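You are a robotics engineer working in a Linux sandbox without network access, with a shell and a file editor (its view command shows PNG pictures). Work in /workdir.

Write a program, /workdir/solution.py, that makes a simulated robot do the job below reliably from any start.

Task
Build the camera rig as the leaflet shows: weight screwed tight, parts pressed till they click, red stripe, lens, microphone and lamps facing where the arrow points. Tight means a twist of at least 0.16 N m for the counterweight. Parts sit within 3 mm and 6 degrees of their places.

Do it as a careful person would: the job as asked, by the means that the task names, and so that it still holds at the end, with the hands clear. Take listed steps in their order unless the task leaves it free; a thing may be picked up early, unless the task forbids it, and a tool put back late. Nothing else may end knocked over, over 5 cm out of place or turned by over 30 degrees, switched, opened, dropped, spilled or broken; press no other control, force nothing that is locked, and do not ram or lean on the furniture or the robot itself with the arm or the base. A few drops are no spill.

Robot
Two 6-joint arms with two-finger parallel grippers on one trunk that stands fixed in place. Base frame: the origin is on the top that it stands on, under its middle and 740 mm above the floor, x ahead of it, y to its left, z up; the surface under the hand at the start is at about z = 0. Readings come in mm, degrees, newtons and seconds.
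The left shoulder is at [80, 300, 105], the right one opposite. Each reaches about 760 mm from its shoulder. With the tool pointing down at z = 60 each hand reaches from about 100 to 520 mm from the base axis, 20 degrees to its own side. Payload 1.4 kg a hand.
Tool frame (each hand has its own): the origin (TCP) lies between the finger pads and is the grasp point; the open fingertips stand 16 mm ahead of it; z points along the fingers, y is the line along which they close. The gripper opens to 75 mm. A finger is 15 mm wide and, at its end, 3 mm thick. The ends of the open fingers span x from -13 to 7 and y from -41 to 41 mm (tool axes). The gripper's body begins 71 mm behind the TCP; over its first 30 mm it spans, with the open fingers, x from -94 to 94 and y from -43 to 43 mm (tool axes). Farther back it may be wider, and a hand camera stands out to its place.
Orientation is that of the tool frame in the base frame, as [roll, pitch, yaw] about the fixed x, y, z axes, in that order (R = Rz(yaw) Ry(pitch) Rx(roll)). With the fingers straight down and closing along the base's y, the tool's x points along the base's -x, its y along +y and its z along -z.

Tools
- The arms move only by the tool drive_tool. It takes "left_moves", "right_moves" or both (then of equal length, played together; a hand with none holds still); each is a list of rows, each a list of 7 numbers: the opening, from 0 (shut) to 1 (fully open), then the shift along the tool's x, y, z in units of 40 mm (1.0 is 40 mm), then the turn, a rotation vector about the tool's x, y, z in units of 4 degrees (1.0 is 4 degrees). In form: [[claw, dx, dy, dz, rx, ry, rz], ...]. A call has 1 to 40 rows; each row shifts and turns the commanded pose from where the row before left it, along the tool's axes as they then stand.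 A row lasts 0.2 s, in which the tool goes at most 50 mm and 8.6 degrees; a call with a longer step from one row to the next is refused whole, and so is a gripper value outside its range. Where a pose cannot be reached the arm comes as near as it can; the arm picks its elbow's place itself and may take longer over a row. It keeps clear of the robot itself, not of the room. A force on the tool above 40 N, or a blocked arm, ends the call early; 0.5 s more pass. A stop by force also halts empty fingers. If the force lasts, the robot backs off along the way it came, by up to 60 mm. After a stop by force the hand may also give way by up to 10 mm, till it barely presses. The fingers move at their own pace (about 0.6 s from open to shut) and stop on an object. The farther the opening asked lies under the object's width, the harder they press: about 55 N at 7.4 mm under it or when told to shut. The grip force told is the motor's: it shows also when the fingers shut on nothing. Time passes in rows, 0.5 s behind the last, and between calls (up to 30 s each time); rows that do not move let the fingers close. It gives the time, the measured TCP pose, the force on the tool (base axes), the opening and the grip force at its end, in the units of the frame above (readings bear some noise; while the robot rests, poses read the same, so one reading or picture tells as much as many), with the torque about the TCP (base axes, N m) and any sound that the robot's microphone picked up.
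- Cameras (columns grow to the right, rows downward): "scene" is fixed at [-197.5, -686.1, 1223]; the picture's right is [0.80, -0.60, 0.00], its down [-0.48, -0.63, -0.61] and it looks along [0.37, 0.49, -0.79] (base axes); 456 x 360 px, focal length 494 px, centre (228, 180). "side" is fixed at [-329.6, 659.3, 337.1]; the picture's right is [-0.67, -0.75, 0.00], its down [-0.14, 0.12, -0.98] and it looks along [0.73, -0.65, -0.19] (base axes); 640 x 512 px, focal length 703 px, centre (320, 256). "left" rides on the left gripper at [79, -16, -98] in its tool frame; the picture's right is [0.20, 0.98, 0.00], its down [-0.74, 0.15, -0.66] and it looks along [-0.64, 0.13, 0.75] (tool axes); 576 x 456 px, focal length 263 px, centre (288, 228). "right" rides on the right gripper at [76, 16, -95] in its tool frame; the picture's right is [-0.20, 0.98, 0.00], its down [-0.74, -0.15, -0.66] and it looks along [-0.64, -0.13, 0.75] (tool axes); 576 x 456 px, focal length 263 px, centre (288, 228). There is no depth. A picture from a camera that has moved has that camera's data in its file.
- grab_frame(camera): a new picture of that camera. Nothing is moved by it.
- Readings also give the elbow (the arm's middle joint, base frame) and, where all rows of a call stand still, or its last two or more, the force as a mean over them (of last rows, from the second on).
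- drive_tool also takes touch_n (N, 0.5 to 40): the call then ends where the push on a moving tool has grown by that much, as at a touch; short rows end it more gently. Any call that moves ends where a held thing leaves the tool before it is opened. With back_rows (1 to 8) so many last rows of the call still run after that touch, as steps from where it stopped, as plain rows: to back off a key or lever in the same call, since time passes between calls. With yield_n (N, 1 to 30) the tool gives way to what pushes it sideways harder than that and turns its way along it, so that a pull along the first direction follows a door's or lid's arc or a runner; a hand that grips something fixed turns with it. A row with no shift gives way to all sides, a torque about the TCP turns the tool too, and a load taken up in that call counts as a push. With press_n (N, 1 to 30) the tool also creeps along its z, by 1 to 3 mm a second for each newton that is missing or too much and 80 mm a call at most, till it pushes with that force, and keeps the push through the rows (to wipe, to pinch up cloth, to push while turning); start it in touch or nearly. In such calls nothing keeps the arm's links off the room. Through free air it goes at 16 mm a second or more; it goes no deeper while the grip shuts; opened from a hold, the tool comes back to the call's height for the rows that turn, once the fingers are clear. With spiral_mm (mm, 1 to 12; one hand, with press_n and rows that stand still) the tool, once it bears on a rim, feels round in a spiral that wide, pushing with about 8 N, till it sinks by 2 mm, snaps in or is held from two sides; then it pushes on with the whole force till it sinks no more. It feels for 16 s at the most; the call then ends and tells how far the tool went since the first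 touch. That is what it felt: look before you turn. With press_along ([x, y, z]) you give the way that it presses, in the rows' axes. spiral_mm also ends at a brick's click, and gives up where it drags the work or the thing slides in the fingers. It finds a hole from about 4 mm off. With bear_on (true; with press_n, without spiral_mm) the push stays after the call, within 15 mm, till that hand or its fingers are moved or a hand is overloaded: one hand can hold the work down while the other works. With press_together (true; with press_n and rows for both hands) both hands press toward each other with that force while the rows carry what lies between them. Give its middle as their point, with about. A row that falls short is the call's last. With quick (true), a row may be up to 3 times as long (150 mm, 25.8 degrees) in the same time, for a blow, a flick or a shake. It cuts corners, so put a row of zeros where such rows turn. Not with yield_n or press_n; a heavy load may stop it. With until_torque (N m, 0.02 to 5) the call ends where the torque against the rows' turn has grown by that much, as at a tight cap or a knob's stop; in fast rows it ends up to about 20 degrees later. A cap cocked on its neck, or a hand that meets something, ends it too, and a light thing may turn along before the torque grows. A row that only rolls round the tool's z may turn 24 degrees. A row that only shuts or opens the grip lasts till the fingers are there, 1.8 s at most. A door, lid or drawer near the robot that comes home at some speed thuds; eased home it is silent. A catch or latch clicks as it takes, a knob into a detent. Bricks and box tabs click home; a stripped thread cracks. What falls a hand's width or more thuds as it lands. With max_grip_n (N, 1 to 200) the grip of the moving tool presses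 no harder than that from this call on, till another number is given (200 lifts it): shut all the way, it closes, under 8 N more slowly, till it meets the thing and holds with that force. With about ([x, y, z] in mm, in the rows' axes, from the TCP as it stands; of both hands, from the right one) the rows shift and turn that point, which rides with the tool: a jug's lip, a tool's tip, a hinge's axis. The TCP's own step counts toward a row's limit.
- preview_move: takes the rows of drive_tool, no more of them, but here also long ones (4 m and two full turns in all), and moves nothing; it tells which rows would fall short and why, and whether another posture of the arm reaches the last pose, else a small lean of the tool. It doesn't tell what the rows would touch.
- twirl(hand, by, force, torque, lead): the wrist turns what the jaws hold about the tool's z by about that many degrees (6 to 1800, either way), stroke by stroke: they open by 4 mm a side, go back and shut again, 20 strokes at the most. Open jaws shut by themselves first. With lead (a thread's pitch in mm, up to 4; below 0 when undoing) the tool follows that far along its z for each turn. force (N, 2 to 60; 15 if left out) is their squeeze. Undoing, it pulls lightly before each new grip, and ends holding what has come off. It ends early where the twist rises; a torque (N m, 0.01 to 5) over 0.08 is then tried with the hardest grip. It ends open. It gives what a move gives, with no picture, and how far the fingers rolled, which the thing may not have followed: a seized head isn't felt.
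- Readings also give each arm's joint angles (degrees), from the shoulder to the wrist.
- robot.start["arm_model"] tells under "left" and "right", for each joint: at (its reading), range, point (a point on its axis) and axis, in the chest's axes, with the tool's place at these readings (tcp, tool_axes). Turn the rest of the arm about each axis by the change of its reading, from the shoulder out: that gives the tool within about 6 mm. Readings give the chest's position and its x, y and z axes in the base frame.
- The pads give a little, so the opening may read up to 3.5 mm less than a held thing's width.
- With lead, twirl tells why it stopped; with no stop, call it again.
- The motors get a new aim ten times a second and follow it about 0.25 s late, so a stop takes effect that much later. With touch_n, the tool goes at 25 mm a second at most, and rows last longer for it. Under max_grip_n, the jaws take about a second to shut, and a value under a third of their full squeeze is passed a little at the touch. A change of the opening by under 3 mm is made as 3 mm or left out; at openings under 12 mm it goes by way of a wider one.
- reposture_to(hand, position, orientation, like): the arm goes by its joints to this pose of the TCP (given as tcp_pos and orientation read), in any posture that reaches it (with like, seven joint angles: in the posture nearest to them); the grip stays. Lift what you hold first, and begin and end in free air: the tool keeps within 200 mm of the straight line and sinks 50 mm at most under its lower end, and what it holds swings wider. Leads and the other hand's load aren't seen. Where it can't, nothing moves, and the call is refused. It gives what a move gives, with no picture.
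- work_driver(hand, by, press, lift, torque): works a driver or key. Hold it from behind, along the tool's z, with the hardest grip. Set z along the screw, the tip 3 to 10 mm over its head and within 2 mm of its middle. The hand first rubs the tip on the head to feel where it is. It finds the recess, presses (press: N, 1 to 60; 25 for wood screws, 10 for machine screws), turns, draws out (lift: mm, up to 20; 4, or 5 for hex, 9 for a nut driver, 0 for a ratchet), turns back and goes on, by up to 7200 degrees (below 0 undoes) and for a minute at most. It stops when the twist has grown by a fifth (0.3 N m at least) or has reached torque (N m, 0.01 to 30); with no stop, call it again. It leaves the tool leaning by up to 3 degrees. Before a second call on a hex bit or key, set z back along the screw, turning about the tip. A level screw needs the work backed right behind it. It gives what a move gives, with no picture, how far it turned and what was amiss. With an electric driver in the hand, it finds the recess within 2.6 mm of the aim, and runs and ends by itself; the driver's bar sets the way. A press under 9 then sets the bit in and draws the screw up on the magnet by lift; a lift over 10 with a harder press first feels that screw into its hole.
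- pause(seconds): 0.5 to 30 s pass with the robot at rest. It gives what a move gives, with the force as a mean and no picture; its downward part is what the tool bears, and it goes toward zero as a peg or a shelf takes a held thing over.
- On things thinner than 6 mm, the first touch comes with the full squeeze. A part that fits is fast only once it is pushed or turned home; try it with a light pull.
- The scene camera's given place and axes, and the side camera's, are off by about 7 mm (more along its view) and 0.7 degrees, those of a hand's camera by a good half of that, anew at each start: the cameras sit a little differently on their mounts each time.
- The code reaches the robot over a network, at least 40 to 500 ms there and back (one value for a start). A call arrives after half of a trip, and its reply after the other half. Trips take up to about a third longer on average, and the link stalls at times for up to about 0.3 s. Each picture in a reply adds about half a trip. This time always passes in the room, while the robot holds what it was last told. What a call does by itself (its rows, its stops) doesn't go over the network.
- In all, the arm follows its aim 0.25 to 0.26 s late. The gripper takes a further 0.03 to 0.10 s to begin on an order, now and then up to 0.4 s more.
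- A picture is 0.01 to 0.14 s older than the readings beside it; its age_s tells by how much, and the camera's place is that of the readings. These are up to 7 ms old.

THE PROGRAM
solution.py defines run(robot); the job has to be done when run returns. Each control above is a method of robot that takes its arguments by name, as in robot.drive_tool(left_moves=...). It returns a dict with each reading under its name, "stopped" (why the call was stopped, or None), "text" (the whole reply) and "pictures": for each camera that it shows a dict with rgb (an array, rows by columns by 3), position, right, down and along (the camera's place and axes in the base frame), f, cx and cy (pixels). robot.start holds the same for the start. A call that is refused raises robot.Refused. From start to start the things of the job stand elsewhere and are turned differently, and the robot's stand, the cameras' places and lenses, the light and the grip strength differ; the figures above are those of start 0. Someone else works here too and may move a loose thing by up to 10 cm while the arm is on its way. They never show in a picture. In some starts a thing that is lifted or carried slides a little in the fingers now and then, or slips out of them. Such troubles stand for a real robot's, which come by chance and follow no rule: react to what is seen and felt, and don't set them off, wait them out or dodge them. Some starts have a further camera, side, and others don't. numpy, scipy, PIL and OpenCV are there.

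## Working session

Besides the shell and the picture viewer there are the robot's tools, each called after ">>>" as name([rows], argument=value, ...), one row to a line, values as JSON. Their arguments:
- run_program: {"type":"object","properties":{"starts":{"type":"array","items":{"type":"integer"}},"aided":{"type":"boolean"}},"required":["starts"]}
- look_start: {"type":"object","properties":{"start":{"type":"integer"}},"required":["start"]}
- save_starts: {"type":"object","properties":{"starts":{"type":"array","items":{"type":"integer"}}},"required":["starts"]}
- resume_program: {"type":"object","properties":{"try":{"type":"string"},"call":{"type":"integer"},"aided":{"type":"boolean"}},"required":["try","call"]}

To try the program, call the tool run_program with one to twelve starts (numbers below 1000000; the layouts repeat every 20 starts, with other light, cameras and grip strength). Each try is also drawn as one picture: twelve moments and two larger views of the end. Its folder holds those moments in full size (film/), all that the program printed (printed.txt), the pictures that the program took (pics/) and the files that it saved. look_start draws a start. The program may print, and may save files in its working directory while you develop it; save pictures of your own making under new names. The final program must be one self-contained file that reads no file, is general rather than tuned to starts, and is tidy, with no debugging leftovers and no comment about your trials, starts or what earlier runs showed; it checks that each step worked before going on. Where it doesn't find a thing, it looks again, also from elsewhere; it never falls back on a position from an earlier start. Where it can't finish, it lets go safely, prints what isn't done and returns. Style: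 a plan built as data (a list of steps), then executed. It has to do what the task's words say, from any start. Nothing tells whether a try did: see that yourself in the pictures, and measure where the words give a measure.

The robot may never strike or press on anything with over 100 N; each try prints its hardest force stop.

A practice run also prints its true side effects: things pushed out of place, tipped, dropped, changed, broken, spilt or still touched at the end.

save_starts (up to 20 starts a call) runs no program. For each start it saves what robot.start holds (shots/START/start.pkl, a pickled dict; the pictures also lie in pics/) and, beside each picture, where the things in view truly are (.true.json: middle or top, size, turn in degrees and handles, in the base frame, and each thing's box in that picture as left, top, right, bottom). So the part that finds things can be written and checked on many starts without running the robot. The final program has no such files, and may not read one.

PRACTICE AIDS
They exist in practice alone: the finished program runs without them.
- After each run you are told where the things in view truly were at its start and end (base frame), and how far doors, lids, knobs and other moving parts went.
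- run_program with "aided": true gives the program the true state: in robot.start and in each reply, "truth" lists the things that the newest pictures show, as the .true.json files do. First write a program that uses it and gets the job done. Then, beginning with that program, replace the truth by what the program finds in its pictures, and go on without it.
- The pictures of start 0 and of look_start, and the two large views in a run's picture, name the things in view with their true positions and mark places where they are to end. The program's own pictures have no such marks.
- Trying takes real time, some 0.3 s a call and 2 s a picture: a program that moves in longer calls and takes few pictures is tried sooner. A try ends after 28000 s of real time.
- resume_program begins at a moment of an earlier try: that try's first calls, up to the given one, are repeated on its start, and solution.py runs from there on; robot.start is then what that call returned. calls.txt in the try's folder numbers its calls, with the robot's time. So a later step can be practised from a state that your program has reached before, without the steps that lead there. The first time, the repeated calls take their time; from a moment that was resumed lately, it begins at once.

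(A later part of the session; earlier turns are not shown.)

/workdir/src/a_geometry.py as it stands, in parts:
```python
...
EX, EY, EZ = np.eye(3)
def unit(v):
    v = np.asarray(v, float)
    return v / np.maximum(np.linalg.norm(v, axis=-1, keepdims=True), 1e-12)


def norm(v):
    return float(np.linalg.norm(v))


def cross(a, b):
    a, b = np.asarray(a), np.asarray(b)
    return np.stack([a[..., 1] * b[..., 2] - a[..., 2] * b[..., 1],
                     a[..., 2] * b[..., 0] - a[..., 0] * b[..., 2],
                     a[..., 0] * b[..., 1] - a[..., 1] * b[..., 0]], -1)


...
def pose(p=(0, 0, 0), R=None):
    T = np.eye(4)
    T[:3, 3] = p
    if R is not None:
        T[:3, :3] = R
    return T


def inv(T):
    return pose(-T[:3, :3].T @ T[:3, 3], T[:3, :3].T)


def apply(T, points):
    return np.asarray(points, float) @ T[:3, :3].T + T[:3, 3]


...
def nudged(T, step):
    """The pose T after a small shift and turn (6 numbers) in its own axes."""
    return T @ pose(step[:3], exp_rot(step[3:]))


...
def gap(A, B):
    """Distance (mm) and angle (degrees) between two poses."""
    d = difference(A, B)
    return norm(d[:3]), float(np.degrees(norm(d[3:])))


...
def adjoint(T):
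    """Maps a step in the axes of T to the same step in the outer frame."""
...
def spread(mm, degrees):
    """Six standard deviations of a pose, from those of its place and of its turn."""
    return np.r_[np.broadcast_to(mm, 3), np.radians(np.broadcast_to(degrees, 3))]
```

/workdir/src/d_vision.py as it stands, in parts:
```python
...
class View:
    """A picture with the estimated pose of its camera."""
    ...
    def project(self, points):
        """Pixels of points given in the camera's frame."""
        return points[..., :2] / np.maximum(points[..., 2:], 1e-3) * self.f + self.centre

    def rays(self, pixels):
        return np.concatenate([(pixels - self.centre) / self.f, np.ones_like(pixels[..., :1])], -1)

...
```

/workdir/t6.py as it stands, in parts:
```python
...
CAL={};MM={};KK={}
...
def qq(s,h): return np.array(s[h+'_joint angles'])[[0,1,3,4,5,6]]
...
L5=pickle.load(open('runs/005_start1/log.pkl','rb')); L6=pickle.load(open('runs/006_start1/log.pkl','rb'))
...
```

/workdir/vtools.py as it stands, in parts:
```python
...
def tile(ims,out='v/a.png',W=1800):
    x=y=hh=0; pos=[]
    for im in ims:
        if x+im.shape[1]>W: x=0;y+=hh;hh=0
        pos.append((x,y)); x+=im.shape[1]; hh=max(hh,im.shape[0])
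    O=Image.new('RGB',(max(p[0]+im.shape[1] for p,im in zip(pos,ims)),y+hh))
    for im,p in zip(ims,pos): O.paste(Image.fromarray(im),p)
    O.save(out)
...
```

View /workdir/start0/pics/000_side.png

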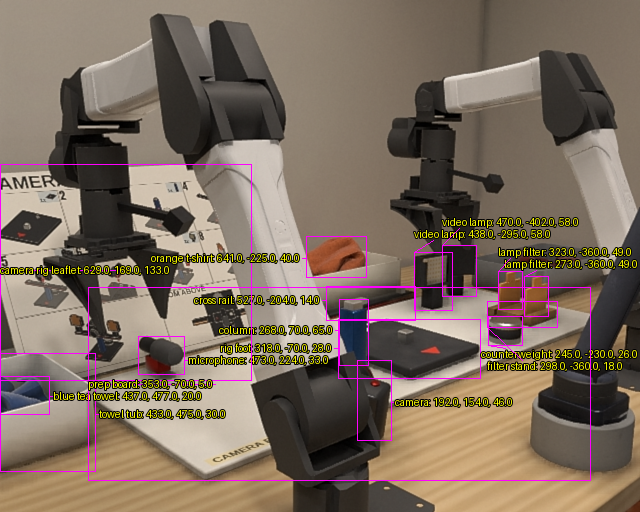

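```bash
cd /workdir && cat shots/1/pics/000_scene.true.json | head -c 3000; ls shots/1/pics runs runs/006_start1 v | head -120; python -c "
import pickle
s=pickle.load(open('shots/1/start.pkl','rb'))
print(s.keys()); print(s['arm_model'])"
```

```text
{"time_s": 0.0, "things": [{"name": "rig foot", "centre": [318.0, 30.0, 28.0], "size": [150.0, 180.0, 35.0], "yaw": -90.0, "tilt": 0, "foot_top_z": [10.0, 45.0], "box": [203, 173, 253, 189]}, {"name": "lamp filter", "centre": [273.0, -260.0, 49.0], "size": [62.0, 4.0, 70.0], "yaw": -90.0, "tilt": 0, "foot_top_z": [14.0, 84.0]}, {"name": "lamp filter", "centre": [323.0, -260.0, 49.0], "size": [62.0, 4.0, 70.0], "yaw": -90.0, "tilt": 0, "foot_top_z": [14.0, 84.0], "box": [233, 119, 236, 139]}, {"name": "counterweight", "centre": [297.0, -137.0, 26.0], "size": [48.0, 48.0, 32.0], "yaw": -16.0, "tilt": 0, "foot_top_z": [10.0, 42.0], "box": [231, 149, 244, 164]}, {"name": "column", "centre": [268.0, 170.0, 65.0], "size": [26.0, 26.0, 110.0], "yaw": -90.0, "tilt": 0, "foot_top_z": [10.0, 120.0], "box": [232, 211, 241, 232]}, {"name": "cross rail", "centre": [465.0, 30.0, 24.0], "size": [280.0, 30.0, 28.0], "yaw": -90.0, "tilt": 0, "foot_top_z": [10.0, 38.0], "box": [184, 158, 197, 187]}, {"name": "camera", "centre": [270.0, 262.0, 47.0], "size": [100.0, 78.0, 74.0], "yaw": 16.0, "tilt": 0, "foot_top_z": [10.0, 84.0], "box": [218, 233, 249, 263]}, {"name": "microphone", "centre": [455.0, 319.0, 33.0], "size": [30.0, 78.0, 45.0], "yaw": 24.0, "tilt": 0, "foot_top_z": [10.0, 55.0], "box": [169, 248, 182, 268]}, {"name": "video lamp", "centre": [391.0, -220.0, 58.0], "size": [70.0, 28.0, 96.0], "yaw": 176.0, "tilt": 0, "foot_top_z": [10.0, 106.0], "box": [206, 121, 225, 143]}, {"name": "video lamp", "centre": [438.0, -300.0, 58.0],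 "size": [70.0, 28.0, 96.0], "yaw": -86.0, "tilt": 0, "foot_top_z": [10.0, 106.0], "box": [203, 109, 211, 126]}, {"name": "filter stand", "centre": [298.0, -260.0, 18.0], "size": [80.0, 84.0, 16.0], "yaw": -90.0, "tilt": 0, "foot_top_z": [10.0, 26.0], "box": [229, 124, 252, 143]}, {"name": "green napkin", "centre": [434.0, -478.0, 20.0], "corners": [[354.0, -428.0, 5.0], [363.0, -566.0, 6.0], [509.0, -558.0, 6.0], [512.0, -417.0, 25.0]], "top_z": 53.0, "own_corners": [[363.0, -566.0, 6.0], [509.0, -558.0, 6.0], [512.0, -422.0, 7.0], [354.0, -428.0, 5.0]], "lies_open": 0.27, "box": [220, 80, 234, 98]}, {"name": "camera rig leaflet", "centre": [627.0, 259.0, 133.0], "size": [420.0, 193.0, 265.0], "yaw": -90.0, "tilt": 0, "foot_top_z": [0.0, 265.0], "box": [80, 145, 169, 301]}, {"name": "napkin tub", "centre": [433.0, -545.0, 30.0], "size": [280.0, 166.0, 60.0], "yaw": -90.0, "tilt": 0, "foot_top_z": [0.0, 60.0], "box": [195, 65, 238, 108]}, {"name": "prep board", "centre": [353.0, 30.0, 5.0], "size": [800.0, 300.0, 10.0], "yaw": -90.0, "tilt": 0, "foot_top_z": [0.0, 10.0], "box": [156, 111, 265, 301]}, {"name": "towel tub", "centre": [433.0, 575.0, 30.0], "size": [220.0, 166.0, 60.0], "yaw": -90.0, "tilt": 0, "foot_top_z": [0.0, 60.0], "box": [133, 294, 200, 360]}]}runs:
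002_start1
003_start1
004_start1
005_start1
006_start1

runs/006_start1:
calls.txt
film
film.png
log.pkl
pics
printed.txt
solution.py

shots/1/pics:
000_left.json
000_left.png
000_left.true.json
000_right.json
000_right.png
000_right.true.json
000_scene.json
000_scene.png
000_scene.true.json
000_side.json
000_side.png
000_side.true.json

v:
a.png
all.txt
b.png
c.png
m0.png
m1.png
m2.png
t1.pkl
t2.pkl
t3.pkl
t4.pkl
dict_keys(['stopped', 'text', 'clock', 'left_tcp_pos', 'left_orientation', 'left_contact_force', 'left_moment', 'left_opening', 'left_grip_force', 'left_joint angles', 'left_elbow', 'right_tcp_pos', 'right_orientation', 'right_contact_force', 'right_moment', 'right_opening', 'right_grip_force', 'right_joint angles', 'right_elbow', 'chest position', 'chest axes', 'pictures', 'arm_model'])
{'left': {'at': [0.22, 24.97, 0.0, 72.42, 82.89, 89.79, 0.32], 'range': [[-148.0, 173.0], [-88.0, 118.0], [0.0, 0.0], [2.0, 175.0], [-88.0, 88.0], [2.0, 178.0], [-118.0, 118.0]], 'point': [[60.0, 300.0, -40.9], [80.0, 299.9, 0.0], [80.0, 299.9, 0.0], [191.5, 299.5, 239.4], [442.1, 298.5, 267.4], [481.3, 298.3, 193.2], [441.6, 298.4, 158.1]], 'axis': [[0.0, 0.0, -1.0], [0.0039, 1.0, 0.0], [0.0, 0.0, 0.0], [0.0039, 1.0, 0.0], [0.0039, 1.0, 0.0], [1.0, -0.0039, -0.0048], [0.0049, 0.0036, 1.0]], 'slides': [False, False, False, False, False, False, False], 'tcp': [397.0, 297.8, 27.3], 'tool_axes': [[-1.0, -0.0017, 0.0049], [-0.0018, 1.0, -0.0036], [-0.0049, -0.0036, -1.0]]}, 'right': {'at': [0.25, 24.85, 0.0, 72.86, 82.15, 89.85, 0.29], 'range': [[-148.0, 173.0], [-88.0, 118.0], [0.0, 0.0], [2.0, 175.0], [-88.0, 88.0], [2.0, 178.0], [-118.0, 118.0]], 'point': [[60.0, -300.0, -40.9], [80.0, -299.9, 0.0], [80.0, -299.9, 0.0], [190.9, -299.4, 239.6], [441.8, -298.3, 266.2], [481.5, -298.2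, 192.3], [442.1, -298.3, 156.9]], 'axis': [[0.0, 0.0, 1.0], [-0.0043, 1.0, 0.0], [0.0, 0.0, 0.0], [-0.0043, 1.0, 0.0], [-0.0043, 1.0, 0.0], [-1.0, -0.0043, -0.0025], [0.0025, 0.0027, -1.0]], 'slides': [False, False, False, False, False, False, False], 'tcp': [398.4, -297.9, 25.8], 'tool_axes': [[-1.0, 0.0007, -0.0025], [0.0007, 1.0, 0.0027], [0.0025, 0.0027, -1.0]]}}
```

```bash
cd /workdir && cat > src/e_arm.py <<'EOF'


# ---------------------------------------------------------------- the arms

JOINT_PLACES = np.array([(0, 0, 0), (20, 0, 0), (0, 0, 264.1), (0, 0, 252.2), (0, 0, 74.0), (0, 0, 0)])
JOINT_AXES = (2, 1, 1, 1, 0, 2)
JOINT_RANGES = np.array([(-110, 110), (-60, 116), (18, 159), (-72, 100), (-80, 80), (-116, 116)], float)
WRIST_TO_TCP = np.array([44.0, 0, 166.3])
LINK_MASSES = ((1, 1.4, (0, 0, 132)), (2, 1.0, (0, 0, 126)), (3, 0.45, (-40, 0, 74)),
               (4, 0.4, (0, 0, 35)), (5, 0.7, (9, 0, 86)))
FULL_OPENING = 75.0
# A finger's cross-sections: z, lowest x, highest x, thickness.
FINGER = np.array([(16, -4, 7, 3), (0, -16, 10, 6), (-20, -33, 13, 12), (-38, -47, 17, 18),
                   (-58, -62, 25, 26)], float)


def link_frames(q):
    """The frames of the six links and of the tool at joint angles q, from the shoulder's base."""
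    angles = np.radians(q)
    frames = np.empty(angles.shape[:-1] + (7, 4, 4))
    T = np.eye(4)
    for j, axis in enumerate(JOINT_AXES):
        step = np.tile(pose(JOINT_PLACES[j]), angles.shape[:-1] + (1, 1))
        a, b = (axis + 1) % 3, (axis + 2) % 3
        step[..., a, a] = step[..., b, b] = np.cos(angles[..., j])
        step[..., b, a] = np.sin(angles[..., j])
        step[..., a, b] = -step[..., b, a]
        frames[..., j, :, :] = T = T @ step
    frames[..., 6, :, :] = T @ pose(WRIST_TO_TCP)
    return frames


def solve_joints(T):
    """Joint angles for tool poses T. Out of reach, the elbow comes out straight."""
    shoulder, upper, fore, link = np.linalg.norm(JOINT_PLACES[1:5], axis=1)
    wrist = T[..., :3, 3] - T[..., :3, :3] @ WRIST_TO_TCP
    heading = np.arctan2(wrist[..., 1], wrist[..., 0])
    outward = np.stack([np.cos(heading), np.sin(heading), 0 * heading], -1)
    x, z = T[..., :3, 0], T[..., :3, 2]
    pitch = np.arctan2((z * outward).sum(-1), z[..., 2]) % (2 * np.pi)
    side = np.arcsin(np.clip((z * cross(outward, EZ)).sum(-1), -1, 1))
    hinge = np.cos(pitch)[..., None] * outward - np.sin(pitch)[..., None] * EZ
    roll = np.arctan2((x * cross(z, hinge)).sum(-1), (x * hinge).sum(-1))
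    r = (wrist * outward).sum(-1) - shoulder - link * np.sin(pitch)
    h = wrist[..., 2] - link * np.cos(pitch)
    elbow = np.arccos(np.clip((r * r + h * h - upper ** 2 - fore ** 2) / (2 * upper * fore), -1, 1))
    lean = np.arctan2(r, h) - np.arctan2(fore * np.sin(elbow), upper + fore * np.cos(elbow))
    return np.degrees(np.stack([heading, lean, elbow, pitch - lean - elbow, side, roll], -1))


def gravity_torques(frames):
    torques = np.zeros(frames.shape[:-3] + (6,))
    for link, mass, place in LINK_MASSES:
        middle = frames[..., link, :3, :] @ np.r_[place, 1]
        for j in range(link + 1):
            moment = cross(middle - frames[..., j, :3, 3], -9.81e-3 * mass * EZ)
            torques[..., j] += (moment * frames[..., j, :3, JOINT_AXES[j]]).sum(-1)
    return torques


def finger_outlines(opening):
    """Corners of convex pieces that cover the fingers and their slide, in the tool's frame."""
    pieces = []
    for side in (-1, 1):
        rings = [[(x, side * (opening / 2 + y), z) for x in (x0, x1) for y in (0, thick)]
                 for z, x0, x1, thick in FINGER]
        pieces += [np.array(a + b) for a, b in zip(rings, rings[1:])]
        pieces.append(box((-92, 28), sorted((0, side * max(45, opening / 2 + 27))), (-82, -54), 'hand').corners)
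    return pieces


def ball_row(start, end, radius, count):
    return np.c_[np.linspace(start, end, count), np.full(count, radius)]


def finger_balls(opening):
    """Balls (x, y, z, radius) that fill both fingers."""
    rows = []
    for z in (14, 9, 3, -4, -12, -21, -32, -44, -56):
        x0, x1, thick = [np.interp(-z, -FINGER[:, 0], column) for column in FINGER.T[1:]]
        radius = thick / 2
        for side in (-1, 1):
            y = side * (opening / 2 + radius)
            rows.append(ball_row((x0 + radius / 2, y, z), (x1 - radius / 2, y, z), radius,
                                 int((x1 - x0) / (radius + 6)) + 2))
    return np.concatenate(rows)


def hand_balls(opening, camera):
    """Balls that fill the gripper with its fingers and its camera."""
    edge = max(32, opening / 2 + 14)
    return np.concatenate(
        [finger_balls(opening), ball_row((-44, 0, -105), (-44, 0, -180), 35, 4),
         ball_row((-80, 0, -95), (-80, 0, -95), 22, 1), ball_row((-10, 0, -125), camera + (5, 0, -10), 11, 6),
         ball_row(camera + (9, 0, -9), camera + (9, 0, -9), 24, 1)]
        + [ball_row((-82, y, -69), (16, y, -69), 16, 6) for y in np.linspace(-edge, edge, 5)])


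LINK_BALLS = ((1, ball_row((0, 0, 110), (0, 0, 264), 46, 4)), (2, ball_row((-45, 0, 10), (0, 0, 252), 40, 7)),
              (3, ball_row((-15, 0, 0), (-58, 0, 74), 42, 3)))


class Arm:
    """One arm: its readings, and the estimate of how its true pose differs from them."""

    # The unknowns: joint offsets, sag and play under gravity, and small steps of
    # the base, of the camera's mount and of the tool (whatever else is left).
    OFFSET, SAG, PLAY, BASE, MOUNT, REST = (slice(6 * i, 6 * i + 6) for i in range(6))
    REST_SPREAD = spread(0.8, 0.2)
    SPREAD = np.r_[(1.5, 1.5, 1.5, 3.5, 3, 3), (0, 0.12, 0.12, 0.4, 0.4, 0.4), (0, 0.2, 0.2, 0.25, 0.25, 0.25),
                   spread(15, 0.5), spread(4, 0.5), REST_SPREAD]

    def __init__(self, name, start):
        self.name = name
        self.side = 1 if name == 'left' else -1
        joints = np.array(start['arm_model'][name]['point']) + start['chest position']
        self.given_base = pose((*joints[0, :2], joints[1, 2]))
        self.errors = np.zeros(len(self.SPREAD))
        self.slots = None
        self.read(start)
        self.claw = self.opening
        self.given_mount = inv(self.reading) @ View(start['pictures'][name]).T

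    def read(self, reply):
        R = Rotation.from_euler('xyz', reply[f'{self.name}_orientation'], degrees=True).as_matrix()
        self.reading = pose(reply[f'{self.name}_tcp_pos'], R)
        self.opening = reply[f'{self.name}_opening']

    def correct(self, step):
        self.errors += step

    @property
    def base(self):
        return nudged(self.given_base, self.errors[self.BASE])

    @property
    def mount(self):
        return nudged(self.given_mount, self.errors[self.MOUNT])

    def deflection(self, q):
        torques = gravity_torques(link_frames(q))
        return (self.errors[self.OFFSET] + self.errors[self.SAG] * torques
                + self.errors[self.PLAY] * np.tanh(torques / 0.08))

    def joints(self, reading=None):
        """The true joint angles at a reading of the tool's pose."""
        q = solve_joints(inv(self.given_base) @ (self.reading if reading is None else reading))
        return q + self.deflection(q)

    def place(self, reading=None):
        """The tool's true pose."""
        return nudged(self.tool_at(self.joints(reading)), self.errors[self.REST])

    def tool_at(self, q):
        return self.base @ link_frames(q)[..., 6, :, :]

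    def solve(self, T):
        return solve_joints(inv(self.base) @ T)

    def readings_for(self, T):
        """What the tool's pose reads when it truly is at T."""
        true = self.solve(T @ inv(nudged(np.eye(4), self.errors[self.REST])))
        q = true
        for _ in range(3):
            q = true - self.deflection(q)
        return self.given_base @ link_frames(q)[..., 6, :, :]

    def margin(self, q):
        """Degrees to the nearest joint limit, both as read and as it truly is."""
        offset = self.errors[self.OFFSET]
        low, high = JOINT_RANGES[:, 0] + np.maximum(offset, 0), JOINT_RANGES[:, 1] + np.minimum(offset, 0)
        return np.minimum(q - low, high - q).min(-1)

    def jacobian(self, size):
        """The tool's step for a step of each unknown."""
        frames = link_frames(self.joints())
        back = inv(frames[6])
        turns = np.radians([adjoint(back @ frames[j])[:, 3 + axis] for j, axis in enumerate(JOINT_AXES)]).T
        torques = gravity_torques(frames)
        J = np.zeros((6, size))
        J[:, self.slots] = np.hstack([turns, turns * torques, turns * np.tanh(torques / 0.08),
                                      adjoint(back), np.zeros((6, 6)), np.eye(6)])
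        return J

    def link_balls(self, q):
        """Balls that fill the links at joint angles q, in the base frame."""
        frames = self.base @ link_frames(q)
        return np.concatenate([carried(frames[..., link, :, :], balls) for link, balls in LINK_BALLS], -2)

    def hand_balls(self, opening):
        return hand_balls(opening, self.mount[:3, 3])

    def balls(self):
        """Balls that fill the whole arm as it stands."""
        return np.concatenate([self.link_balls(self.joints()), carried(self.place(), self.hand_balls(self.opening))])
EOF
cat >> src/a_geometry.py <<'EOF'


def carried(T, balls):
    """Balls (x, y, z, radius) as they lie at each of the poses T."""
    moved = np.empty(T.shape[:-2] + balls.shape, np.float32)
    moved[..., :3] = balls[:, :3] @ np.swapaxes(T[..., :3, :3], -1, -2) + T[..., None, :3, 3]
    moved[..., 3] = balls[:, 3]
    return moved
EOF
cat > t7.py <<'EOF'
from t6 import *
exec(open('src/e_arm.py').read())
for n in (0,3,16):
    s=pickle.load(open(f'shots/{n}/start.pkl','rb'))
    for h in ('left','right'):
        a=Arm(h,s); print(n,h,a.given_base[:3,3],s['chest axes'],a.joints(),qq(s,h),gap(a.place(),a.reading))
err=[]
for l in L+L5+L6:
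    for h in('left','right'):
        a=Arm(h,st); a.read(l['state']); q=a.joints(); r=qq(l['state'],h); sg=a.side
        err.append(q-[-sg*r[0],r[1],r[2]-13.77,r[3]+13.77,-sg*(r[4]-90),-sg*r[5]])
print(np.mean(err,0),np.std(err,0))
print([(i,l['cam'],l['tag'],l['state'][l['cam']+'_opening']) for i,l in enumerate(L5+L6) if l['cam'] in('left','right')])
EOF
python t7.py
```

```text
rms [0.41 0.56 0.4  0.09 0.12 0.09] 
   off [-0.08 -0.33 -0.04 -4.34 -0.4   1.43] mount [-0.29  5.13  0.98] [-0.18  0.28  0.23] comp [ 0.    0.03 -0.1   0.48  0.03  0.01] lash [ 0.   -0.   -0.    0.09  0.09  0.01] [-18.62   2.85  -1.38] [ 0.06 -0.04  0.04]
true mount [  75.76  -15.37 -100.15] home err [ 0.77  1.17 -0.91]
rms [0.44 0.57 0.36 0.06 0.1  0.09] 
   off [0.14 0.27 0.5  0.96 0.7  2.73] mount [-1.11 -5.58 -0.16] [ 0.31 -0.18  0.03] comp [-0.    0.04 -0.11  0.44  0.39  0.03] lash [-0.    0.    0.01  0.01  0.11  0.31] [ 5.53  0.02 -3.43] [-0.1  -0.96  0.01]
true mount [ 83.98  15.43 -94.54] home err [-0.27  1.21  1.2 ]
0 left [ 59.9 300.1 104.9] [[1.0, 0.0, 0.0], [0.0, 1.0, 0.0], [0.0, 0.0, 1.0]] [-0.27 24.77 61.64 93.3   0.1  -0.37] [ 0.2 24.7 75.5 79.5 89.9  0.3] (1.1718571004216928e-13, 9.766125822804994e-15)
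0 right [  59.9 -299.9  104.9] [[1.0, 0.0, 0.0], [0.0, 1.0, 0.0], [0.0, 0.0, 1.0]] [ 0.21 24.93 58.98 95.99 -0.1   0.31] [ 0.2 24.9 72.8 82.2 89.9  0.3] (2.842170943040401e-14, 1.259259695540416e-14)
3 left [ 60.1 300.  105.1] [[1.0, 0.0, 0.0], [0.0, 1.0, 0.0], [0.0, 0.0, 1.0]] [-0.26 24.92 58.78 96.59  0.2  -0.26] [ 0.2 24.9 72.6 82.8 89.8  0.3] (0.0, 5.135934849449482e-15)
3 right [  60.1 -300.   105.1] [[1.0, 0.0, 0.0], [0.0, 1.0, 0.0], [0.0, 0.0, 1.0]] [ 0.2  24.86 59.09 96.15 -0.2   0.4 ] [ 0.2 24.9 72.8 82.4 89.8  0.4] (1.7288250917028504e-13, 1.387759285796227e-14)
16 left [ 60.1 299.9 105. ] [[1.0, 0.0, 0.0], [0.0, 1.0, 0.0], [0.0, 0.0, 1.0]] [-0.25 24.82 58.96 96.02  0.2  -0.35] [ 0.3 24.9 72.6 82.3 89.8  0.3] (2.842170943040401e-14, 6.149412746257722e-15)
16 right [  60.1 -300.1  105. ] [[1.0, 0.0, 0.0], [0.0, 1.0, 0.0], [0.0, 0.0, 1.0]] [-58.98   1.15  88.37  90.38   0.41 -58.88] [-59.    1.2 102.1  76.7  90.4 -58.9] (2.842170943040401e-14, 3.780171845817274e-15)
[-0.03  0.02  0.02 -0.03  0.   -0.02] [0.04 0.04 0.06 0.06 0.05 0.05]
[(0, 'left', 'other', 74.9), (1, 'right', 'own', 74.9), (2, 'left', 'other', 74.9), (3, 'right', 'own', 0.0), (4, 'left', 'other', 74.9), (5, 'right', 'own', 74.9), (6, 'left', 'other', 74.9), (7, 'right', 'own', 0.0), (8, 'left', 'other', 74.9), (9, 'right', 'own', 74.9), (10, 'left', 'other', 74.9), (11, 'right', 'own', 74.9), (12, 'left', 'other', 74.9), (13, 'right', 'own', 0.0), (14, 'left', 'other', 74.9), (15, 'right', 'own', 74.9), (16, 'left', 'own', 74.9), (17, 'left', 'own', 50.2), (18, 'left', 'own', 25.1), (19, 'left', 'own', 0.0), (20, 'right', 'own', 74.9), (21, 'right', 'own', 49.8), (22, 'right', 'own', 25.1), (23, 'right', 'own', 0.0), (24, 'left', 'other', 74.9), (25, 'right', 'own', 74.9), (26, 'left', 'other', 74.9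), (27, 'right', 'own', 0.0), (28, 'left', 'other', 74.9), (29, 'right', 'own', 74.9), (30, 'left', 'other', 74.9), (31, 'right', 'own', 0.0), (32, 'left', 'other', 74.9), (33, 'right', 'own', 74.9), (34, 'left', 'other', 74.9), (35, 'right', 'own', 74.9), (36, 'left', 'other', 74.9), (37, 'right', 'own', 0.0), (38, 'left', 'other', 74.9), (39, 'right', 'own', 74.5)]
```

```bash
cd /workdir && cat > t8.py <<'EOF'
from t6 import *
exec(open('src/e_arm.py').read())
ims=[]
LL=L5+L6
for i in (16,18,19,20,21,23):
    l=LL[i]; h=l['cam']; v=View(l['pic']); M=nudged(MM[h],CAL[h][6:12])
    a=np.ascontiguousarray((255*(v.rgb/255.)**.6).astype(np.uint8))
    for c in finger_outlines(l['state'][h+'_opening']):
        p=v.project(apply(inv(M),c)); cv2.polylines(a,[cv2.convexHull(np.round(p).astype(np.int32))],True,(0,255,0),1)
    ims.append(a[120:])
tile(ims,W=1728)
EOF
python t8.py >/dev/null
```

```text
(no output)
```

View /workdir/v/a.png

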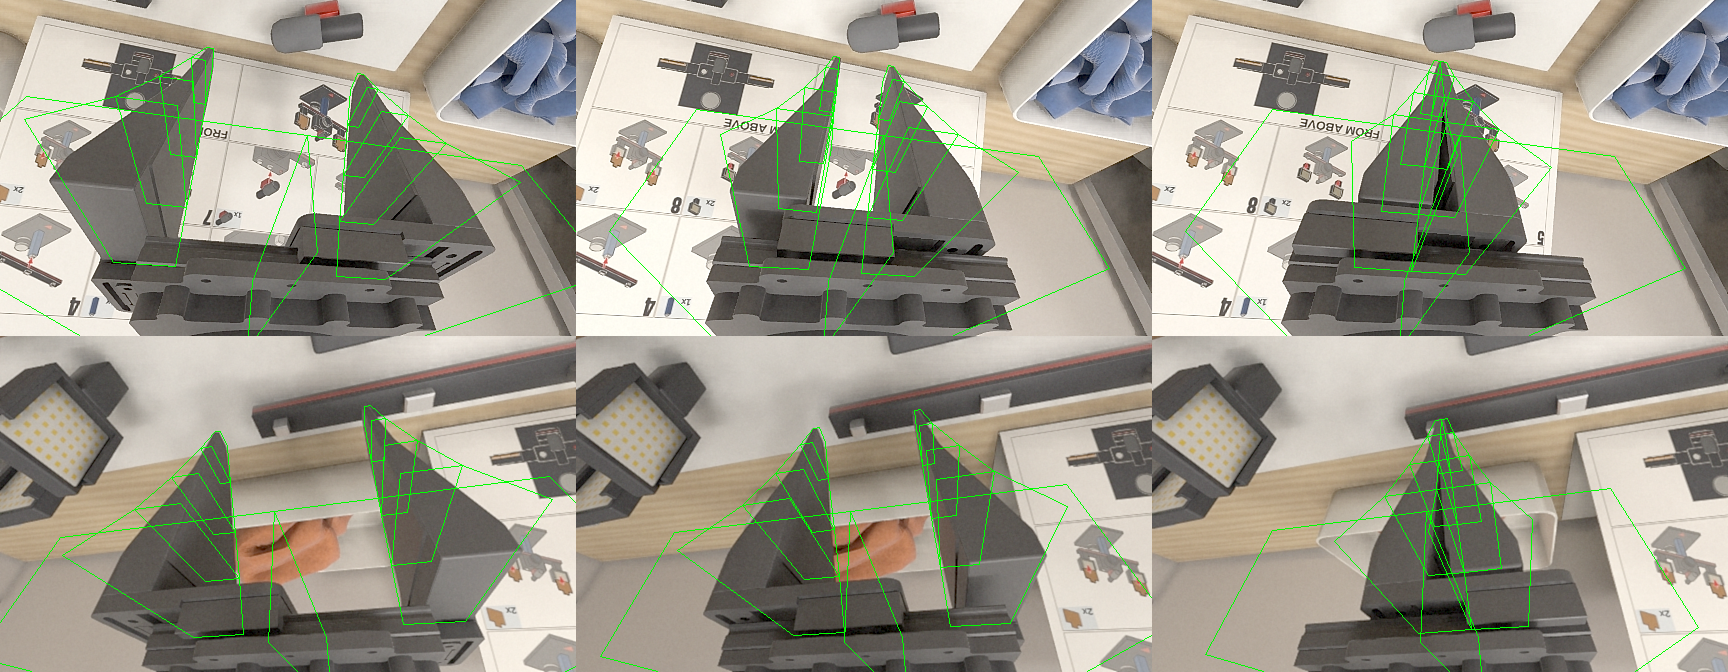

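```bash
cd /workdir && cat > t8.py <<'EOF'
from t6 import *
exec(open('src/e_arm.py').read())
LL=L5+L6
dat=[]
for i in range(16,24):
    l=LL[i]; h=l['cam']; v=View(l['pic']); M=nudged(MM[h],CAL[h][6:12])
    m=ndimage.binary_opening(v.image.max(2)<(125 if h=='left' else 118),iterations=2); lab,n=ndimage.label(m); m=lab==lab[-5,288]
    m[:,540:]=0
    dat.append((v,inv(M),l['state'][h+'_opening'],ndimage.binary_fill_holes(m)))
def pieces(x,o):
    F=x[:20].reshape(5,4); P=[]
    for side in(-1,1):
        rings=[[(a,side*(o/2+y),z) for a in (x0,x1) for y in (0,t)] for z,x0,x1,t in F]
        P+=[np.array(a+b) for a,b in zip(rings,rings[1:])]
        P.append(np.array(list(itertools.product((-90,x[20]),(side*(o/2+x[21]),side*(o/2+x[22])),(-82,x[23])))))
    P.append(np.array(list(itertools.product((-90,x[24]),(-x[25],x[25]),(-100,x[26])))))
    return P
def rend(x,d):
    v,Mi,o,m=d; r=np.zeros(m.shape,np.uint8)
    for c in pieces(x,o): cv2.fillConvexPoly(r,cv2.convexHull(np.round(v.project(apply(Mi,c))*4).astype(np.int32)),1,8,2)
    return r>0
x0=np.r_[FINGER.ravel(),0,-30,25,-58,0,45,-72]; x0[18]=15
sd=np.r_[np.tile([.01,1,1.5,1.5],5),np.full(7,4.)]; sd[16]=3
def cost(x):
    c=0
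    for d in dat:
        r=rend(x,d); c+=(r&~d[3]).sum()+2*(d[3]&~r).sum()
    return c+3*(((x-x0)/sd)**2).sum()
x=x0.copy(); c=cost(x); rng=np.random.default_rng(0)
for it in range(5000):
    y=x+sd*rng.normal(size=27)*(rng.random(27)<.12)*(1 if it<3000 else .4); cy=cost(y)
    if cy<c: x,c=y,cy
print(c,x[:20].reshape(5,4),x[20:])
ims=[]
for d in [dat[i] for i in (0,2,3,4,5,7)]:
    v,Mi,o,m=d; a=np.ascontiguousarray((255*(v.rgb/255.)**.6).astype(np.uint8))
    cv2.drawContours(a,cv2.findContours(rend(x,d).astype(np.uint8),cv2.RETR_LIST,cv2.CHAIN_APPROX_NONE)[0],-1,(0,255,0),1); ims.append(a[150:,:520])
tile(ims,W=1560)
EOF
python t8.py | tail -7
```

```text
   off [0.14 0.27 0.5  0.96 0.7  2.73] mount [-1.11 -5.58 -0.16] [ 0.31 -0.18  0.03] comp [-0.    0.04 -0.11  0.44  0.39  0.03] lash [-0.    0.    0.01  0.01  0.11  0.31] [ 5.53  0.02 -3.43] [-0.1  -0.96  0.01]
true mount [ 83.98  15.43 -94.54] home err [-0.27  1.21  1.2 ]
224229.58581385761 [[ 16.01  -2.6   19.63   6.8 ]
 [  0.02 -16.56  14.49 -20.61]
 [-20.   -33.02   7.41  11.36]
 [-38.01 -47.38   3.38  26.35]
 [-69.08 -66.28   8.49  23.74]] [-30.72 -45.68   9.64  23.45  15.45  32.12 -73.98]
```

View /workdir/v/a.png

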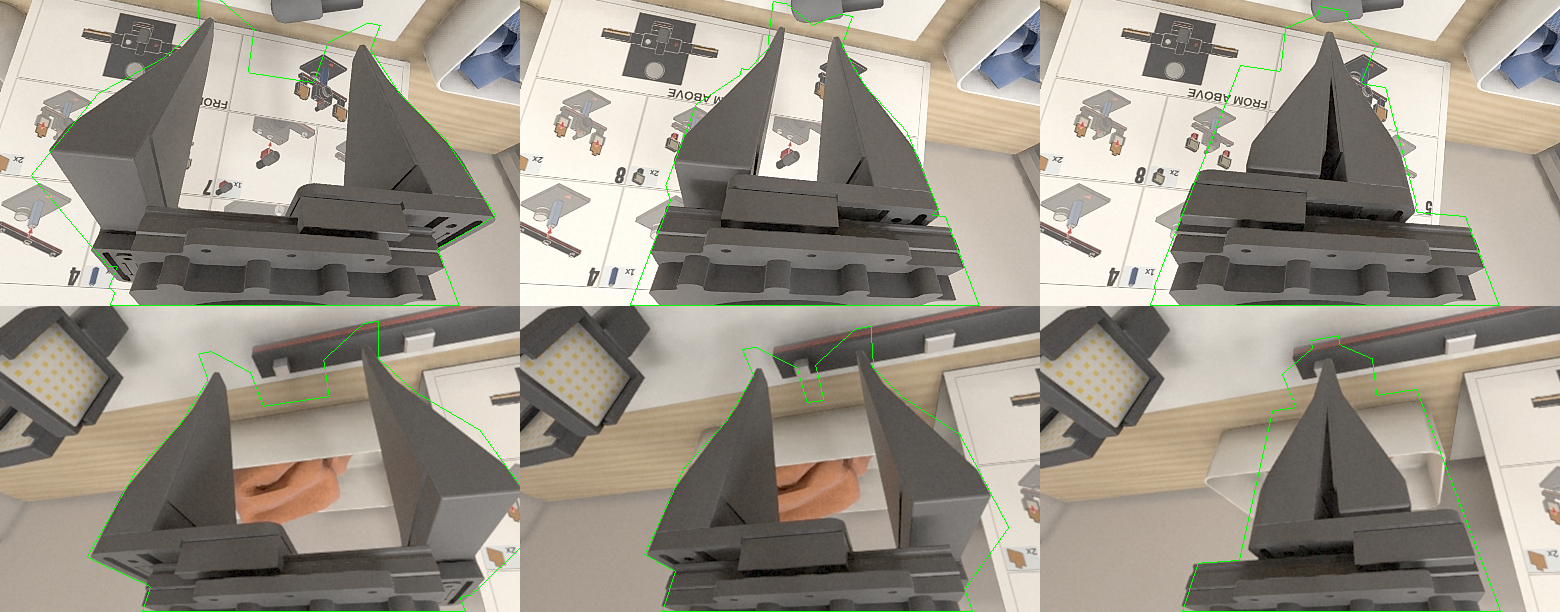

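```bash
cd /workdir && cat > t8.py <<'EOF'
from t6 import *
exec(open('src/e_arm.py').read())
LL=L5+L6
def tri(obs,side):
    A=np.zeros((3,3)); b=np.zeros(3)
    for i,px in obs:
        l=LL[i]; h=l['cam']; v=View(l['pic']); M=nudged(MM[h],CAL[h][6:12]); d=unit(M[:3,:3]@v.rays(np.array(px,float))); o=M[:3,3]-side*EY*l['state'][h+'_opening']/2
        Pm=np.eye(3)-np.outer(d,d); A+=Pm; b+=Pm@o
    return np.linalg.solve(A,b)
print('tip',tri([(16,(210,170)),(18,(261,179)),(19,(288,182))],-1))
print('A',tri([(16,(52,298)),(18,(157,308)),(19,(210,313))],-1))
print('B',tri([(16,(150,305)),(18,(231,316)),(19,(278,322))],-1))
print('A right',tri([(21,(470,340)),(23,(370,352))],1))
print('B right',tri([(20,(441,340)),(21,(383,346))],1))
print('base outer',tri([(16,(495,365)),(18,(418,362)),(19,(374,362))],1))
print('base outer r',tri([(20,(91,400)),(21,(127,400)),(23,(208,398))],-1))
print('slide inner',tri([(16,(300,334)),(18,(212,324)),(19,(165,320))],1))
print('slide inner r',tri([(20,(275,368)),(21,(315,362)),(23,(405,352))],-1))
print('C',tri([(16,(462,310)),(18,(398,306)),(19,(354,300))],1))
EOF
python t8.py | tail -10
```

```text
tip [ 8.37 -0.57 11.85]
A [ 10.45 -22.56 -62.85]
B [  1.94  -3.3  -58.  ]
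A right [ 10.86  22.27 -62.96]
B right [ 21.17  -0.45 -66.6 ]
base outer [  9.77  22.1  -70.62]
base outer r [  7.74 -22.99 -69.52]
slide inner [  4.98 -34.12 -63.04]
slide inner r [  4.53  32.1  -62.12]
C [ 11.63  19.9  -54.09]
```

```bash
cd /workdir && python - <<'EOF'
s=open('src/e_arm.py').read()
s=s.replace("""FINGER = np.array([(16, -4, 7, 3), (0, -16, 10, 6), (-20, -33, 13, 12), (-38, -47, 17, 18),
                   (-58, -62, 25, 26)], float)""","""FINGER = np.array([(15.5, -4, 7.5, 3), (0, -16, 9, 6), (-20, -33, 10, 12), (-38, -47, 11, 17), (-62, -64, 11, 23)])""")
s=s.replace("""    pieces = []
    for side in (-1, 1):""","""    pieces = [box((-92, 8), max(opening + 46, 70), (-72, -61), 'hand').corners,
              box((-92, 10), 90, (-110, -72), 'hand').corners]
    for side in (-1, 1):""")
s=s.replace("""        pieces.append(box((-92, 28), sorted((0, side * max(45, opening / 2 + 27))), (-82, -54), 'hand').corners)
""","")
s=s.replace("edge = max(32, opening / 2 + 14)","edge = max(32, opening / 2 + 10)").replace("ball_row((-82, y, -69), (16, y, -69), 16, 6)","ball_row((-82, y, -70), (0, y, -70), 16, 5)")
open('src/e_arm.py','w').write(s)
EOF
cat > t8.py <<'EOF'
from t6 import *
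exec(open('src/e_arm.py').read())
ims=[]
LL=L5+L6
for i in (16,18,19,20,21,23):
    l=LL[i]; h=l['cam']; v=View(l['pic']); M=nudged(MM[h],CAL[h][6:12])
    a=np.ascontiguousarray((255*(v.rgb/255.)**.6).astype(np.uint8)); r=np.zeros(a.shape[:2],np.uint8)
    for c in finger_outlines(l['state'][h+'_opening']):
        p=v.project(apply(inv(M),c)); cv2.fillConvexPoly(r,cv2.convexHull(np.round(p).astype(np.int32)),1)
    cv2.drawContours(a,cv2.findContours(r,cv2.RETR_LIST,cv2.CHAIN_APPROX_NONE)[0],-1,(0,255,0),1)
    ims.append(a[150:,:530])
tile(ims,W=1590)
EOF
python t8.py >/dev/null; grep -n '"name"' -c shots/0/pics/000_scene.true.json; python - <<'EOF'
import json,glob
for n in (3,6,10,18):
    seen={}
    for f in glob.glob(f'/workdir/shots/{n}/pics/*.true.json'):
        for t in json.load(open(f))['things']:
            if t['name'] in('video lamp','counterweight') : t.pop('box',None); seen[str(t)]=1
    print(n,*seen,sep='\n')
EOF
```

```text
1
3
{'name': 'counterweight', 'centre': [296.0, -246.0, 26.0], 'size': [48.0, 48.0, 32.0], 'yaw': -95.0, 'tilt': 0, 'foot_top_z': [10.0, 42.0]}
{'name': 'video lamp', 'centre': [522.0, -306.0, 54.0], 'size': [70.0, 28.0, 96.0], 'yaw': 38.0, 'tilt': 19, 'foot_top_z': [-3.0, 112.0]}
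{'name': 'video lamp', 'centre': [561.0, -383.0, 49.0], 'size': [70.0, 28.0, 96.0], 'yaw': 155.0, 'tilt': 36, 'foot_top_z': [-4.0, 102.0]}
6
{'name': 'counterweight', 'centre': [193.0, -94.0, 23.0], 'size': [48.0, 48.0, 32.0], 'yaw': -29.0, 'tilt': 19, 'foot_top_z': [-3.0, 48.0]}
{'name': 'video lamp', 'centre': [596.0, -272.0, 14.0], 'size': [70.0, 28.0, 96.0], 'yaw': 84.0, 'tilt': 92, 'foot_top_z': [-2.0, 29.0]}
{'name': 'video lamp', 'centre': [400.0, -261.0, 58.0], 'size': [70.0, 28.0, 96.0], 'yaw': -128.0, 'tilt': 0, 'foot_top_z': [10.0, 106.0]}
10
{'name': 'counterweight', 'centre': [195.0, -123.0, 24.0], 'size': [48.0, 48.0, 32.0], 'yaw': 21.0, 'tilt': 24, 'foot_top_z': [-3.0, 51.0]}
{'name': 'video lamp', 'centre': [402.0, -291.0, 58.0], 'size': [70.0, 28.0, 96.0], 'yaw': -58.0, 'tilt': 0, 'foot_top_z': [10.0, 106.0]}
{'name': 'video lamp', 'centre': [523.0, -266.0, 54.0], 'size': [70.0, 28.0, 96.0], 'yaw': 48.0, 'tilt': 22, 'foot_top_z': [-4.0, 111.0]}
18
{'name': 'counterweight', 'centre': [242.0, -311.0, 26.0], 'size': [48.0, 48.0, 32.0], 'yaw': 28.0, 'tilt': 0, 'foot_top_z': [10.0, 42.0]}
{'name': 'video lamp', 'centre': [396.0, -516.0, 58.0], 'size': [70.0, 28.0, 96.0], 'yaw': 75.0, 'tilt': 0, 'foot_top_z': [10.0, 106.0]}
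{'name': 'video lamp', 'centre': [596.0, -511.0, 35.0], 'size': [70.0, 28.0, 96.0], 'yaw': -59.0, 'tilt': 90, 'foot_top_z': [0.0, 70.0]}
```

View /workdir/v/a.png

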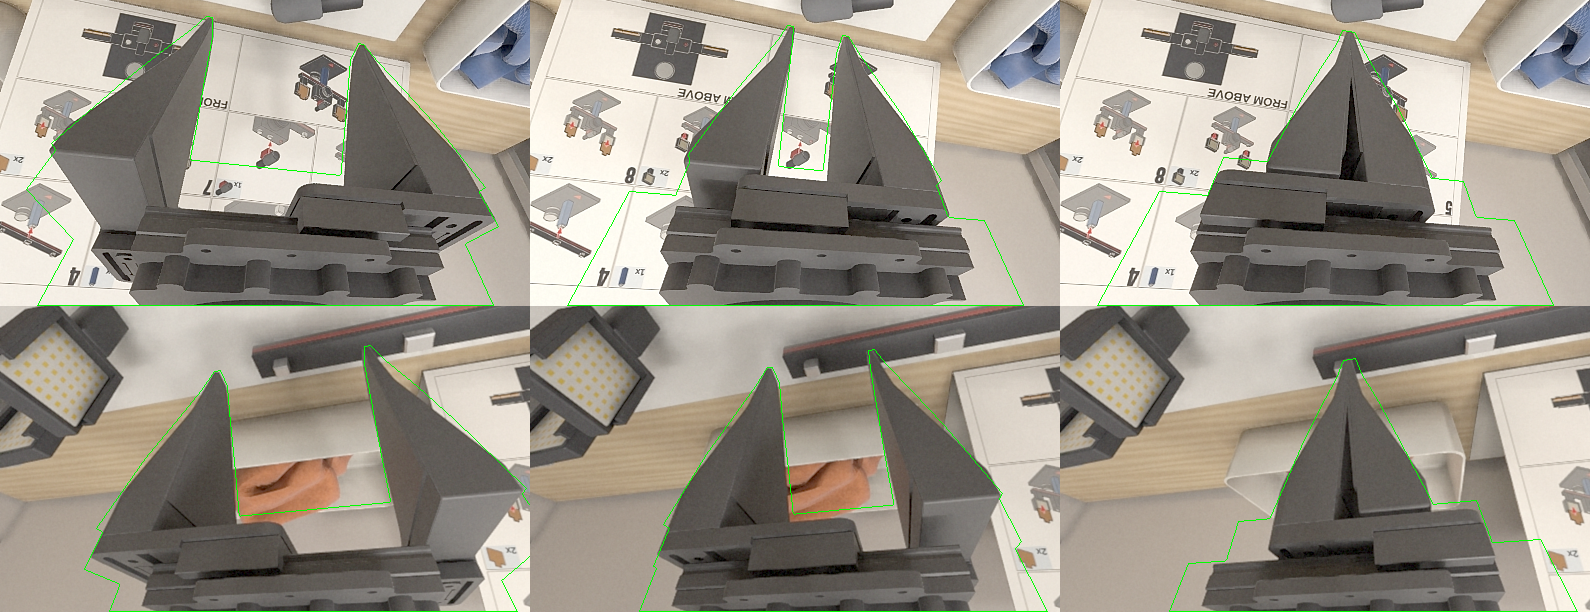

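```bash
cd /workdir && python - <<'EOF'
from vtools import *
D,Ts,B=pickle.load(open('v/t4.pkl','rb'))
for n in D: print(n,{k:round(float(v),1) for k,v in D[n].items()})
import glob
seen={}
for f in sorted(glob.glob('shots/0/pics/*.true.json')):
    for t in json.load(open(f))['things']:
        t.pop('box',None); seen[t['name']+str(t['centre'])]=t
for t in seen.values(): print({k:v for k,v in t.items() if k not in('corners','own_corners')})
EOF
sed -n 1,40p v/all.txt | cut -c1-200
```

```text
foot {'z0': -1.5, 'h': 16.9, 'r': 3.8, 'py': -15.1, 'pw': 13.7, 'ph': 35.5, 'sy': 62.0, 'sr': 4.3, 'sh': 30.9, 'a0': -76.6, 'a1': -55.5, 'aw': 16.3, 'W': 149.5, 'L': 179.5}
column {'w': 25.4, 'h': 98.8, 'r': 0.6, 'pw': 16.0, 'top': 109.4}
rail {'h': 16.2, 'r': 2.4, 'px': 115.1, 'pw': 11.9, 'pd': 11.9, 'cw': 21.5, 'cd': 15.8, 'ch': 24.5, 'ph': 27.6, 's0': 5.8, 's1': 10.2, 'sx': 139.3, 'W': 280.2, 'd': 29.9, 'z0': -0.6}
camera {'y0': -20.6, 'y1': 19.0, 'h': 65.2, 'r': 4.5, 'pw': 11.9, 'pd': 12.0, 'top': 73.2, 'dx': 35.4, 'dr': 7.8, 'dh': 71.2, 'bx': -35.9, 'by': -4.8, 'br': 3.9, 'bh': 68.2, 'lx': 8.3, 'lz': 34.3, 'lr': 24.7, 'l1': -58.3, 'r0': -54.3, 'r1': -51.7, 'dy': 1.3, 'py': -0.8, 'px': 0.2, 'W': 100.2}
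mic {'w': 21.4, 'd': 28.9, 'h': 19.1, 'z': 29.8, 'fr': 14.8, 'f0': -44.3, 'f1': -3.3, 'br': 10.4, 'b1': 31.4, 'fc': 6.9, 'fr0': 10.7}
lamp {'sw': 27.5, 'sd': 27.5, 'z0': 40.3, 'y0': -3.8, 'y1': 11.9, 'r': 1.8, 'f': -12.3, 'ct': 87.7, 'wi': 31.6, 'li': 27.0, 'ly': -9.5, 'sill': 43.8, 'pw': 29.3, 'p0': 44.3, 'p1': 91.8, 'top': 96.0, 'w': 69.8}
weight {'b0': 8.3, 'b1': 24.0, 'c': 2.3, 'r': 24.3, 'top': 32.2}
filter {'h': 54.3, 'tw': 23.3, 'w': 62.1, 't': 3.9, 'top': 69.7}
stand {'s': 2.2}
board {'W': 798.3, 'L': 298.1, 'r': 2.0}
{'name': 'rig foot', 'centre': [318.0, -70.0, 28.0], 'size': [150.0, 180.0, 35.0], 'yaw': -90.0, 'tilt': 0, 'foot_top_z': [10.0, 45.0]}
{'name': 'lamp filter', 'centre': [273.0, -360.0, 49.0], 'size': [62.0, 4.0, 70.0], 'yaw': -90.0, 'tilt': 0, 'foot_top_z': [14.0, 84.0]}
{'name': 'lamp filter', 'centre': [323.0, -360.0, 49.0], 'size': [62.0, 4.0, 70.0], 'yaw': -90.0, 'tilt': 0, 'foot_top_z': [14.0, 84.0]}
{'name': 'counterweight', 'centre': [245.0, -230.0, 26.0], 'size': [48.0, 48.0, 32.0], 'yaw': -112.0, 'tilt': 0, 'foot_top_z': [10.0, 42.0]}
{'name': 'column', 'centre': [268.0, 70.0, 65.0], 'size': [26.0, 26.0, 110.0], 'yaw': -90.0, 'tilt': 0, 'foot_top_z': [10.0, 120.0]}
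{'name': 'cross rail', 'centre': [527.0, -204.0, 14.0], 'size': [280.0, 30.0, 28.0], 'yaw': -87.0, 'tilt': 0, 'foot_top_z': [0.0, 28.0]}
{'name': 'camera', 'centre': [192.0, 154.0, 46.0], 'size': [100.0, 78.0, 74.0], 'yaw': 20.0, 'tilt': 9, 'foot_top_z': [0.0, 91.0]}
{'name': 'microphone', 'centre': [473.0, 224.0, 33.0], 'size': [30.0, 78.0, 45.0], 'yaw': -87.0, 'tilt': 0, 'foot_top_z': [10.0, 55.0]}
{'name': 'video lamp', 'centre': [438.0, -295.0, 58.0], 'size': [70.0, 28.0, 96.0], 'yaw': -94.0, 'tilt': 0, 'foot_top_z': [10.0, 106.0]}
{'name': 'video lamp', 'centre': [470.0, -402.0, 58.0], 'size': [70.0, 28.0, 96.0], 'yaw': 50.0, 'tilt': 0, 'foot_top_z': [10.0, 106.0]}
{'name': 'filter stand', 'centre': [298.0, -360.0, 18.0], 'size': [80.0, 84.0, 16.0], 'yaw': -90.0, 'tilt': 0, 'foot_top_z': [10.0, 26.0]}
{'name': 'towel tub', 'centre': [433.0, 475.0, 30.0], 'size': [220.0, 166.0, 60.0], 'yaw': -90.0, 'tilt': 0, 'foot_top_z': [0.0, 60.0]}
{'name': 'blue tea towel', 'centre': [437.0, 477.0, 20.0], 'top_z': 50.0, 'lies_open': 0.25}
{'name': 'camera rig leaflet', 'centre': [629.0, 169.0, 133.0], 'size': [420.0, 193.0, 265.0], 'yaw': -90.0, 'tilt': 0, 'foot_top_z': [0.0, 265.0]}
{'name': 'prep board', 'centre': [353.0, -70.0, 5.0], 'size': [800.0, 300.0, 10.0], 'yaw': -90.0, 'tilt': 0, 'foot_top_z': [0.0, 10.0]}
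{'name': 'orange t-shirt', 'centre': [641.0, -225.0, 40.0], 'top_z': 120.0, 'lies_open': 0.17, 'neck': [649.0, -277.0, 52.0]}
0 (456, 360)
    rig foot [318.0, -70.0, 28.0] [150.0, 180.0, 35.0] -90.0 0
    lamp filter [273.0, -360.0, 49.0] [62.0, 4.0, 70.0] -90.0 0
    lamp filter [323.0, -360.0, 49.0] [62.0, 4.0, 70.0] -90.0 0
    counterweight [245.0, -230.0, 26.0] [48.0, 48.0, 32.0] -112.0 0
    column [268.0, 70.0, 65.0] [26.0, 26.0, 110.0] -90.0 0
    cross rail [527.0, -204.0, 14.0] [280.0, 30.0, 28.0] -87.0 0
    camera [192.0, 154.0, 46.0] [100.0, 78.0, 74.0] 20.0 9
    microphone [473.0, 224.0, 33.0] [30.0, 78.0, 45.0] -87.0 0
    video lamp [438.0, -295.0, 58.0] [70.0, 28.0, 96.0] -94.0 0
    video lamp [470.0, -402.0, 58.0] [70.0, 28.0, 96.0] 50.0 0
    filter stand [298.0, -360.0, 18.0] [80.0, 84.0, 16.0] -90.0 0
    towel tub [433.0, 475.0, 30.0] [220.0, 166.0, 60.0] -90.0 0
    blue tea towel [437.0, 477.0, 20.0] None None None
    camera rig leaflet [629.0, 169.0, 133.0] [420.0, 193.0, 265.0] -90.0 0
    prep board [353.0, -70.0, 5.0] [800.0, 300.0, 10.0] -90.0 0
    orange t-shirt [641.0, -225.0, 40.0] None None None
1 (456, 360)
    rig foot [318.0, 30.0, 28.0] [150.0, 180.0, 35.0] -90.0 0
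    lamp filter [273.0, -260.0, 49.0] [62.0, 4.0, 70.0] -90.0 0
    lamp filter [323.0, -260.0, 49.0] [62.0, 4.0, 70.0] -90.0 0
    counterweight [297.0, -137.0, 26.0] [48.0, 48.0, 32.0] -16.0 0
    column [268.0, 170.0, 65.0] [26.0, 26.0, 110.0] -90.0 0
    cross rail [465.0, 30.0, 24.0] [280.0, 30.0, 28.0] -90.0 0
    camera [270.0, 262.0, 47.0] [100.0, 78.0, 74.0] 16.0 0
    microphone [455.0, 319.0, 33.0] [30.0, 78.0, 45.0] 24.0 0
    video lamp [391.0, -220.0, 58.0] [70.0, 28.0, 96.0] 176.0 0
    video lamp [438.0, -300.0, 58.0] [70.0, 28.0, 96.0] -86.0 0
    filter stand [298.0, -260.0, 18.0] [80.0, 84.0, 16.0] -90.0 0
    green napkin [434.0, -478.0, 20.0] None None None
    camera rig leaflet [627.0, 259.0, 133.0] [420.0, 193.0, 265.0] -90.0 0
    napkin tub [433.0, -545.0, 30.0] [280.0, 166.0, 60.0] -90.0 0
    prep board [353.0, 30.0, 5.0] [800.0, 300.0, 10.0] -90.0 0
    towel tub [433.0, 575.0, 30.0] [220.0, 166.0, 60.0] -90.0 0
2 (456, 360)
    rig foot [322.0, -54.0, 28.0] [150.0, 180.0, 35.0] -89.0 0
    lamp filter [280.0, -345.0, 49.0] [62.0, 4.0, 70.0] -89.0 0
    lamp filter [330.0, -344.0, 49.0] [62.0, 4.0, 70.0] -89.0 0
    counterweight [248.0, -234.0, 26.0] [48.0, 48.0, 32.0] -117.0 0
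    column [270.0, 85.0, 65.0] [26.0, 26.0, 110.0] -89.0 0
```

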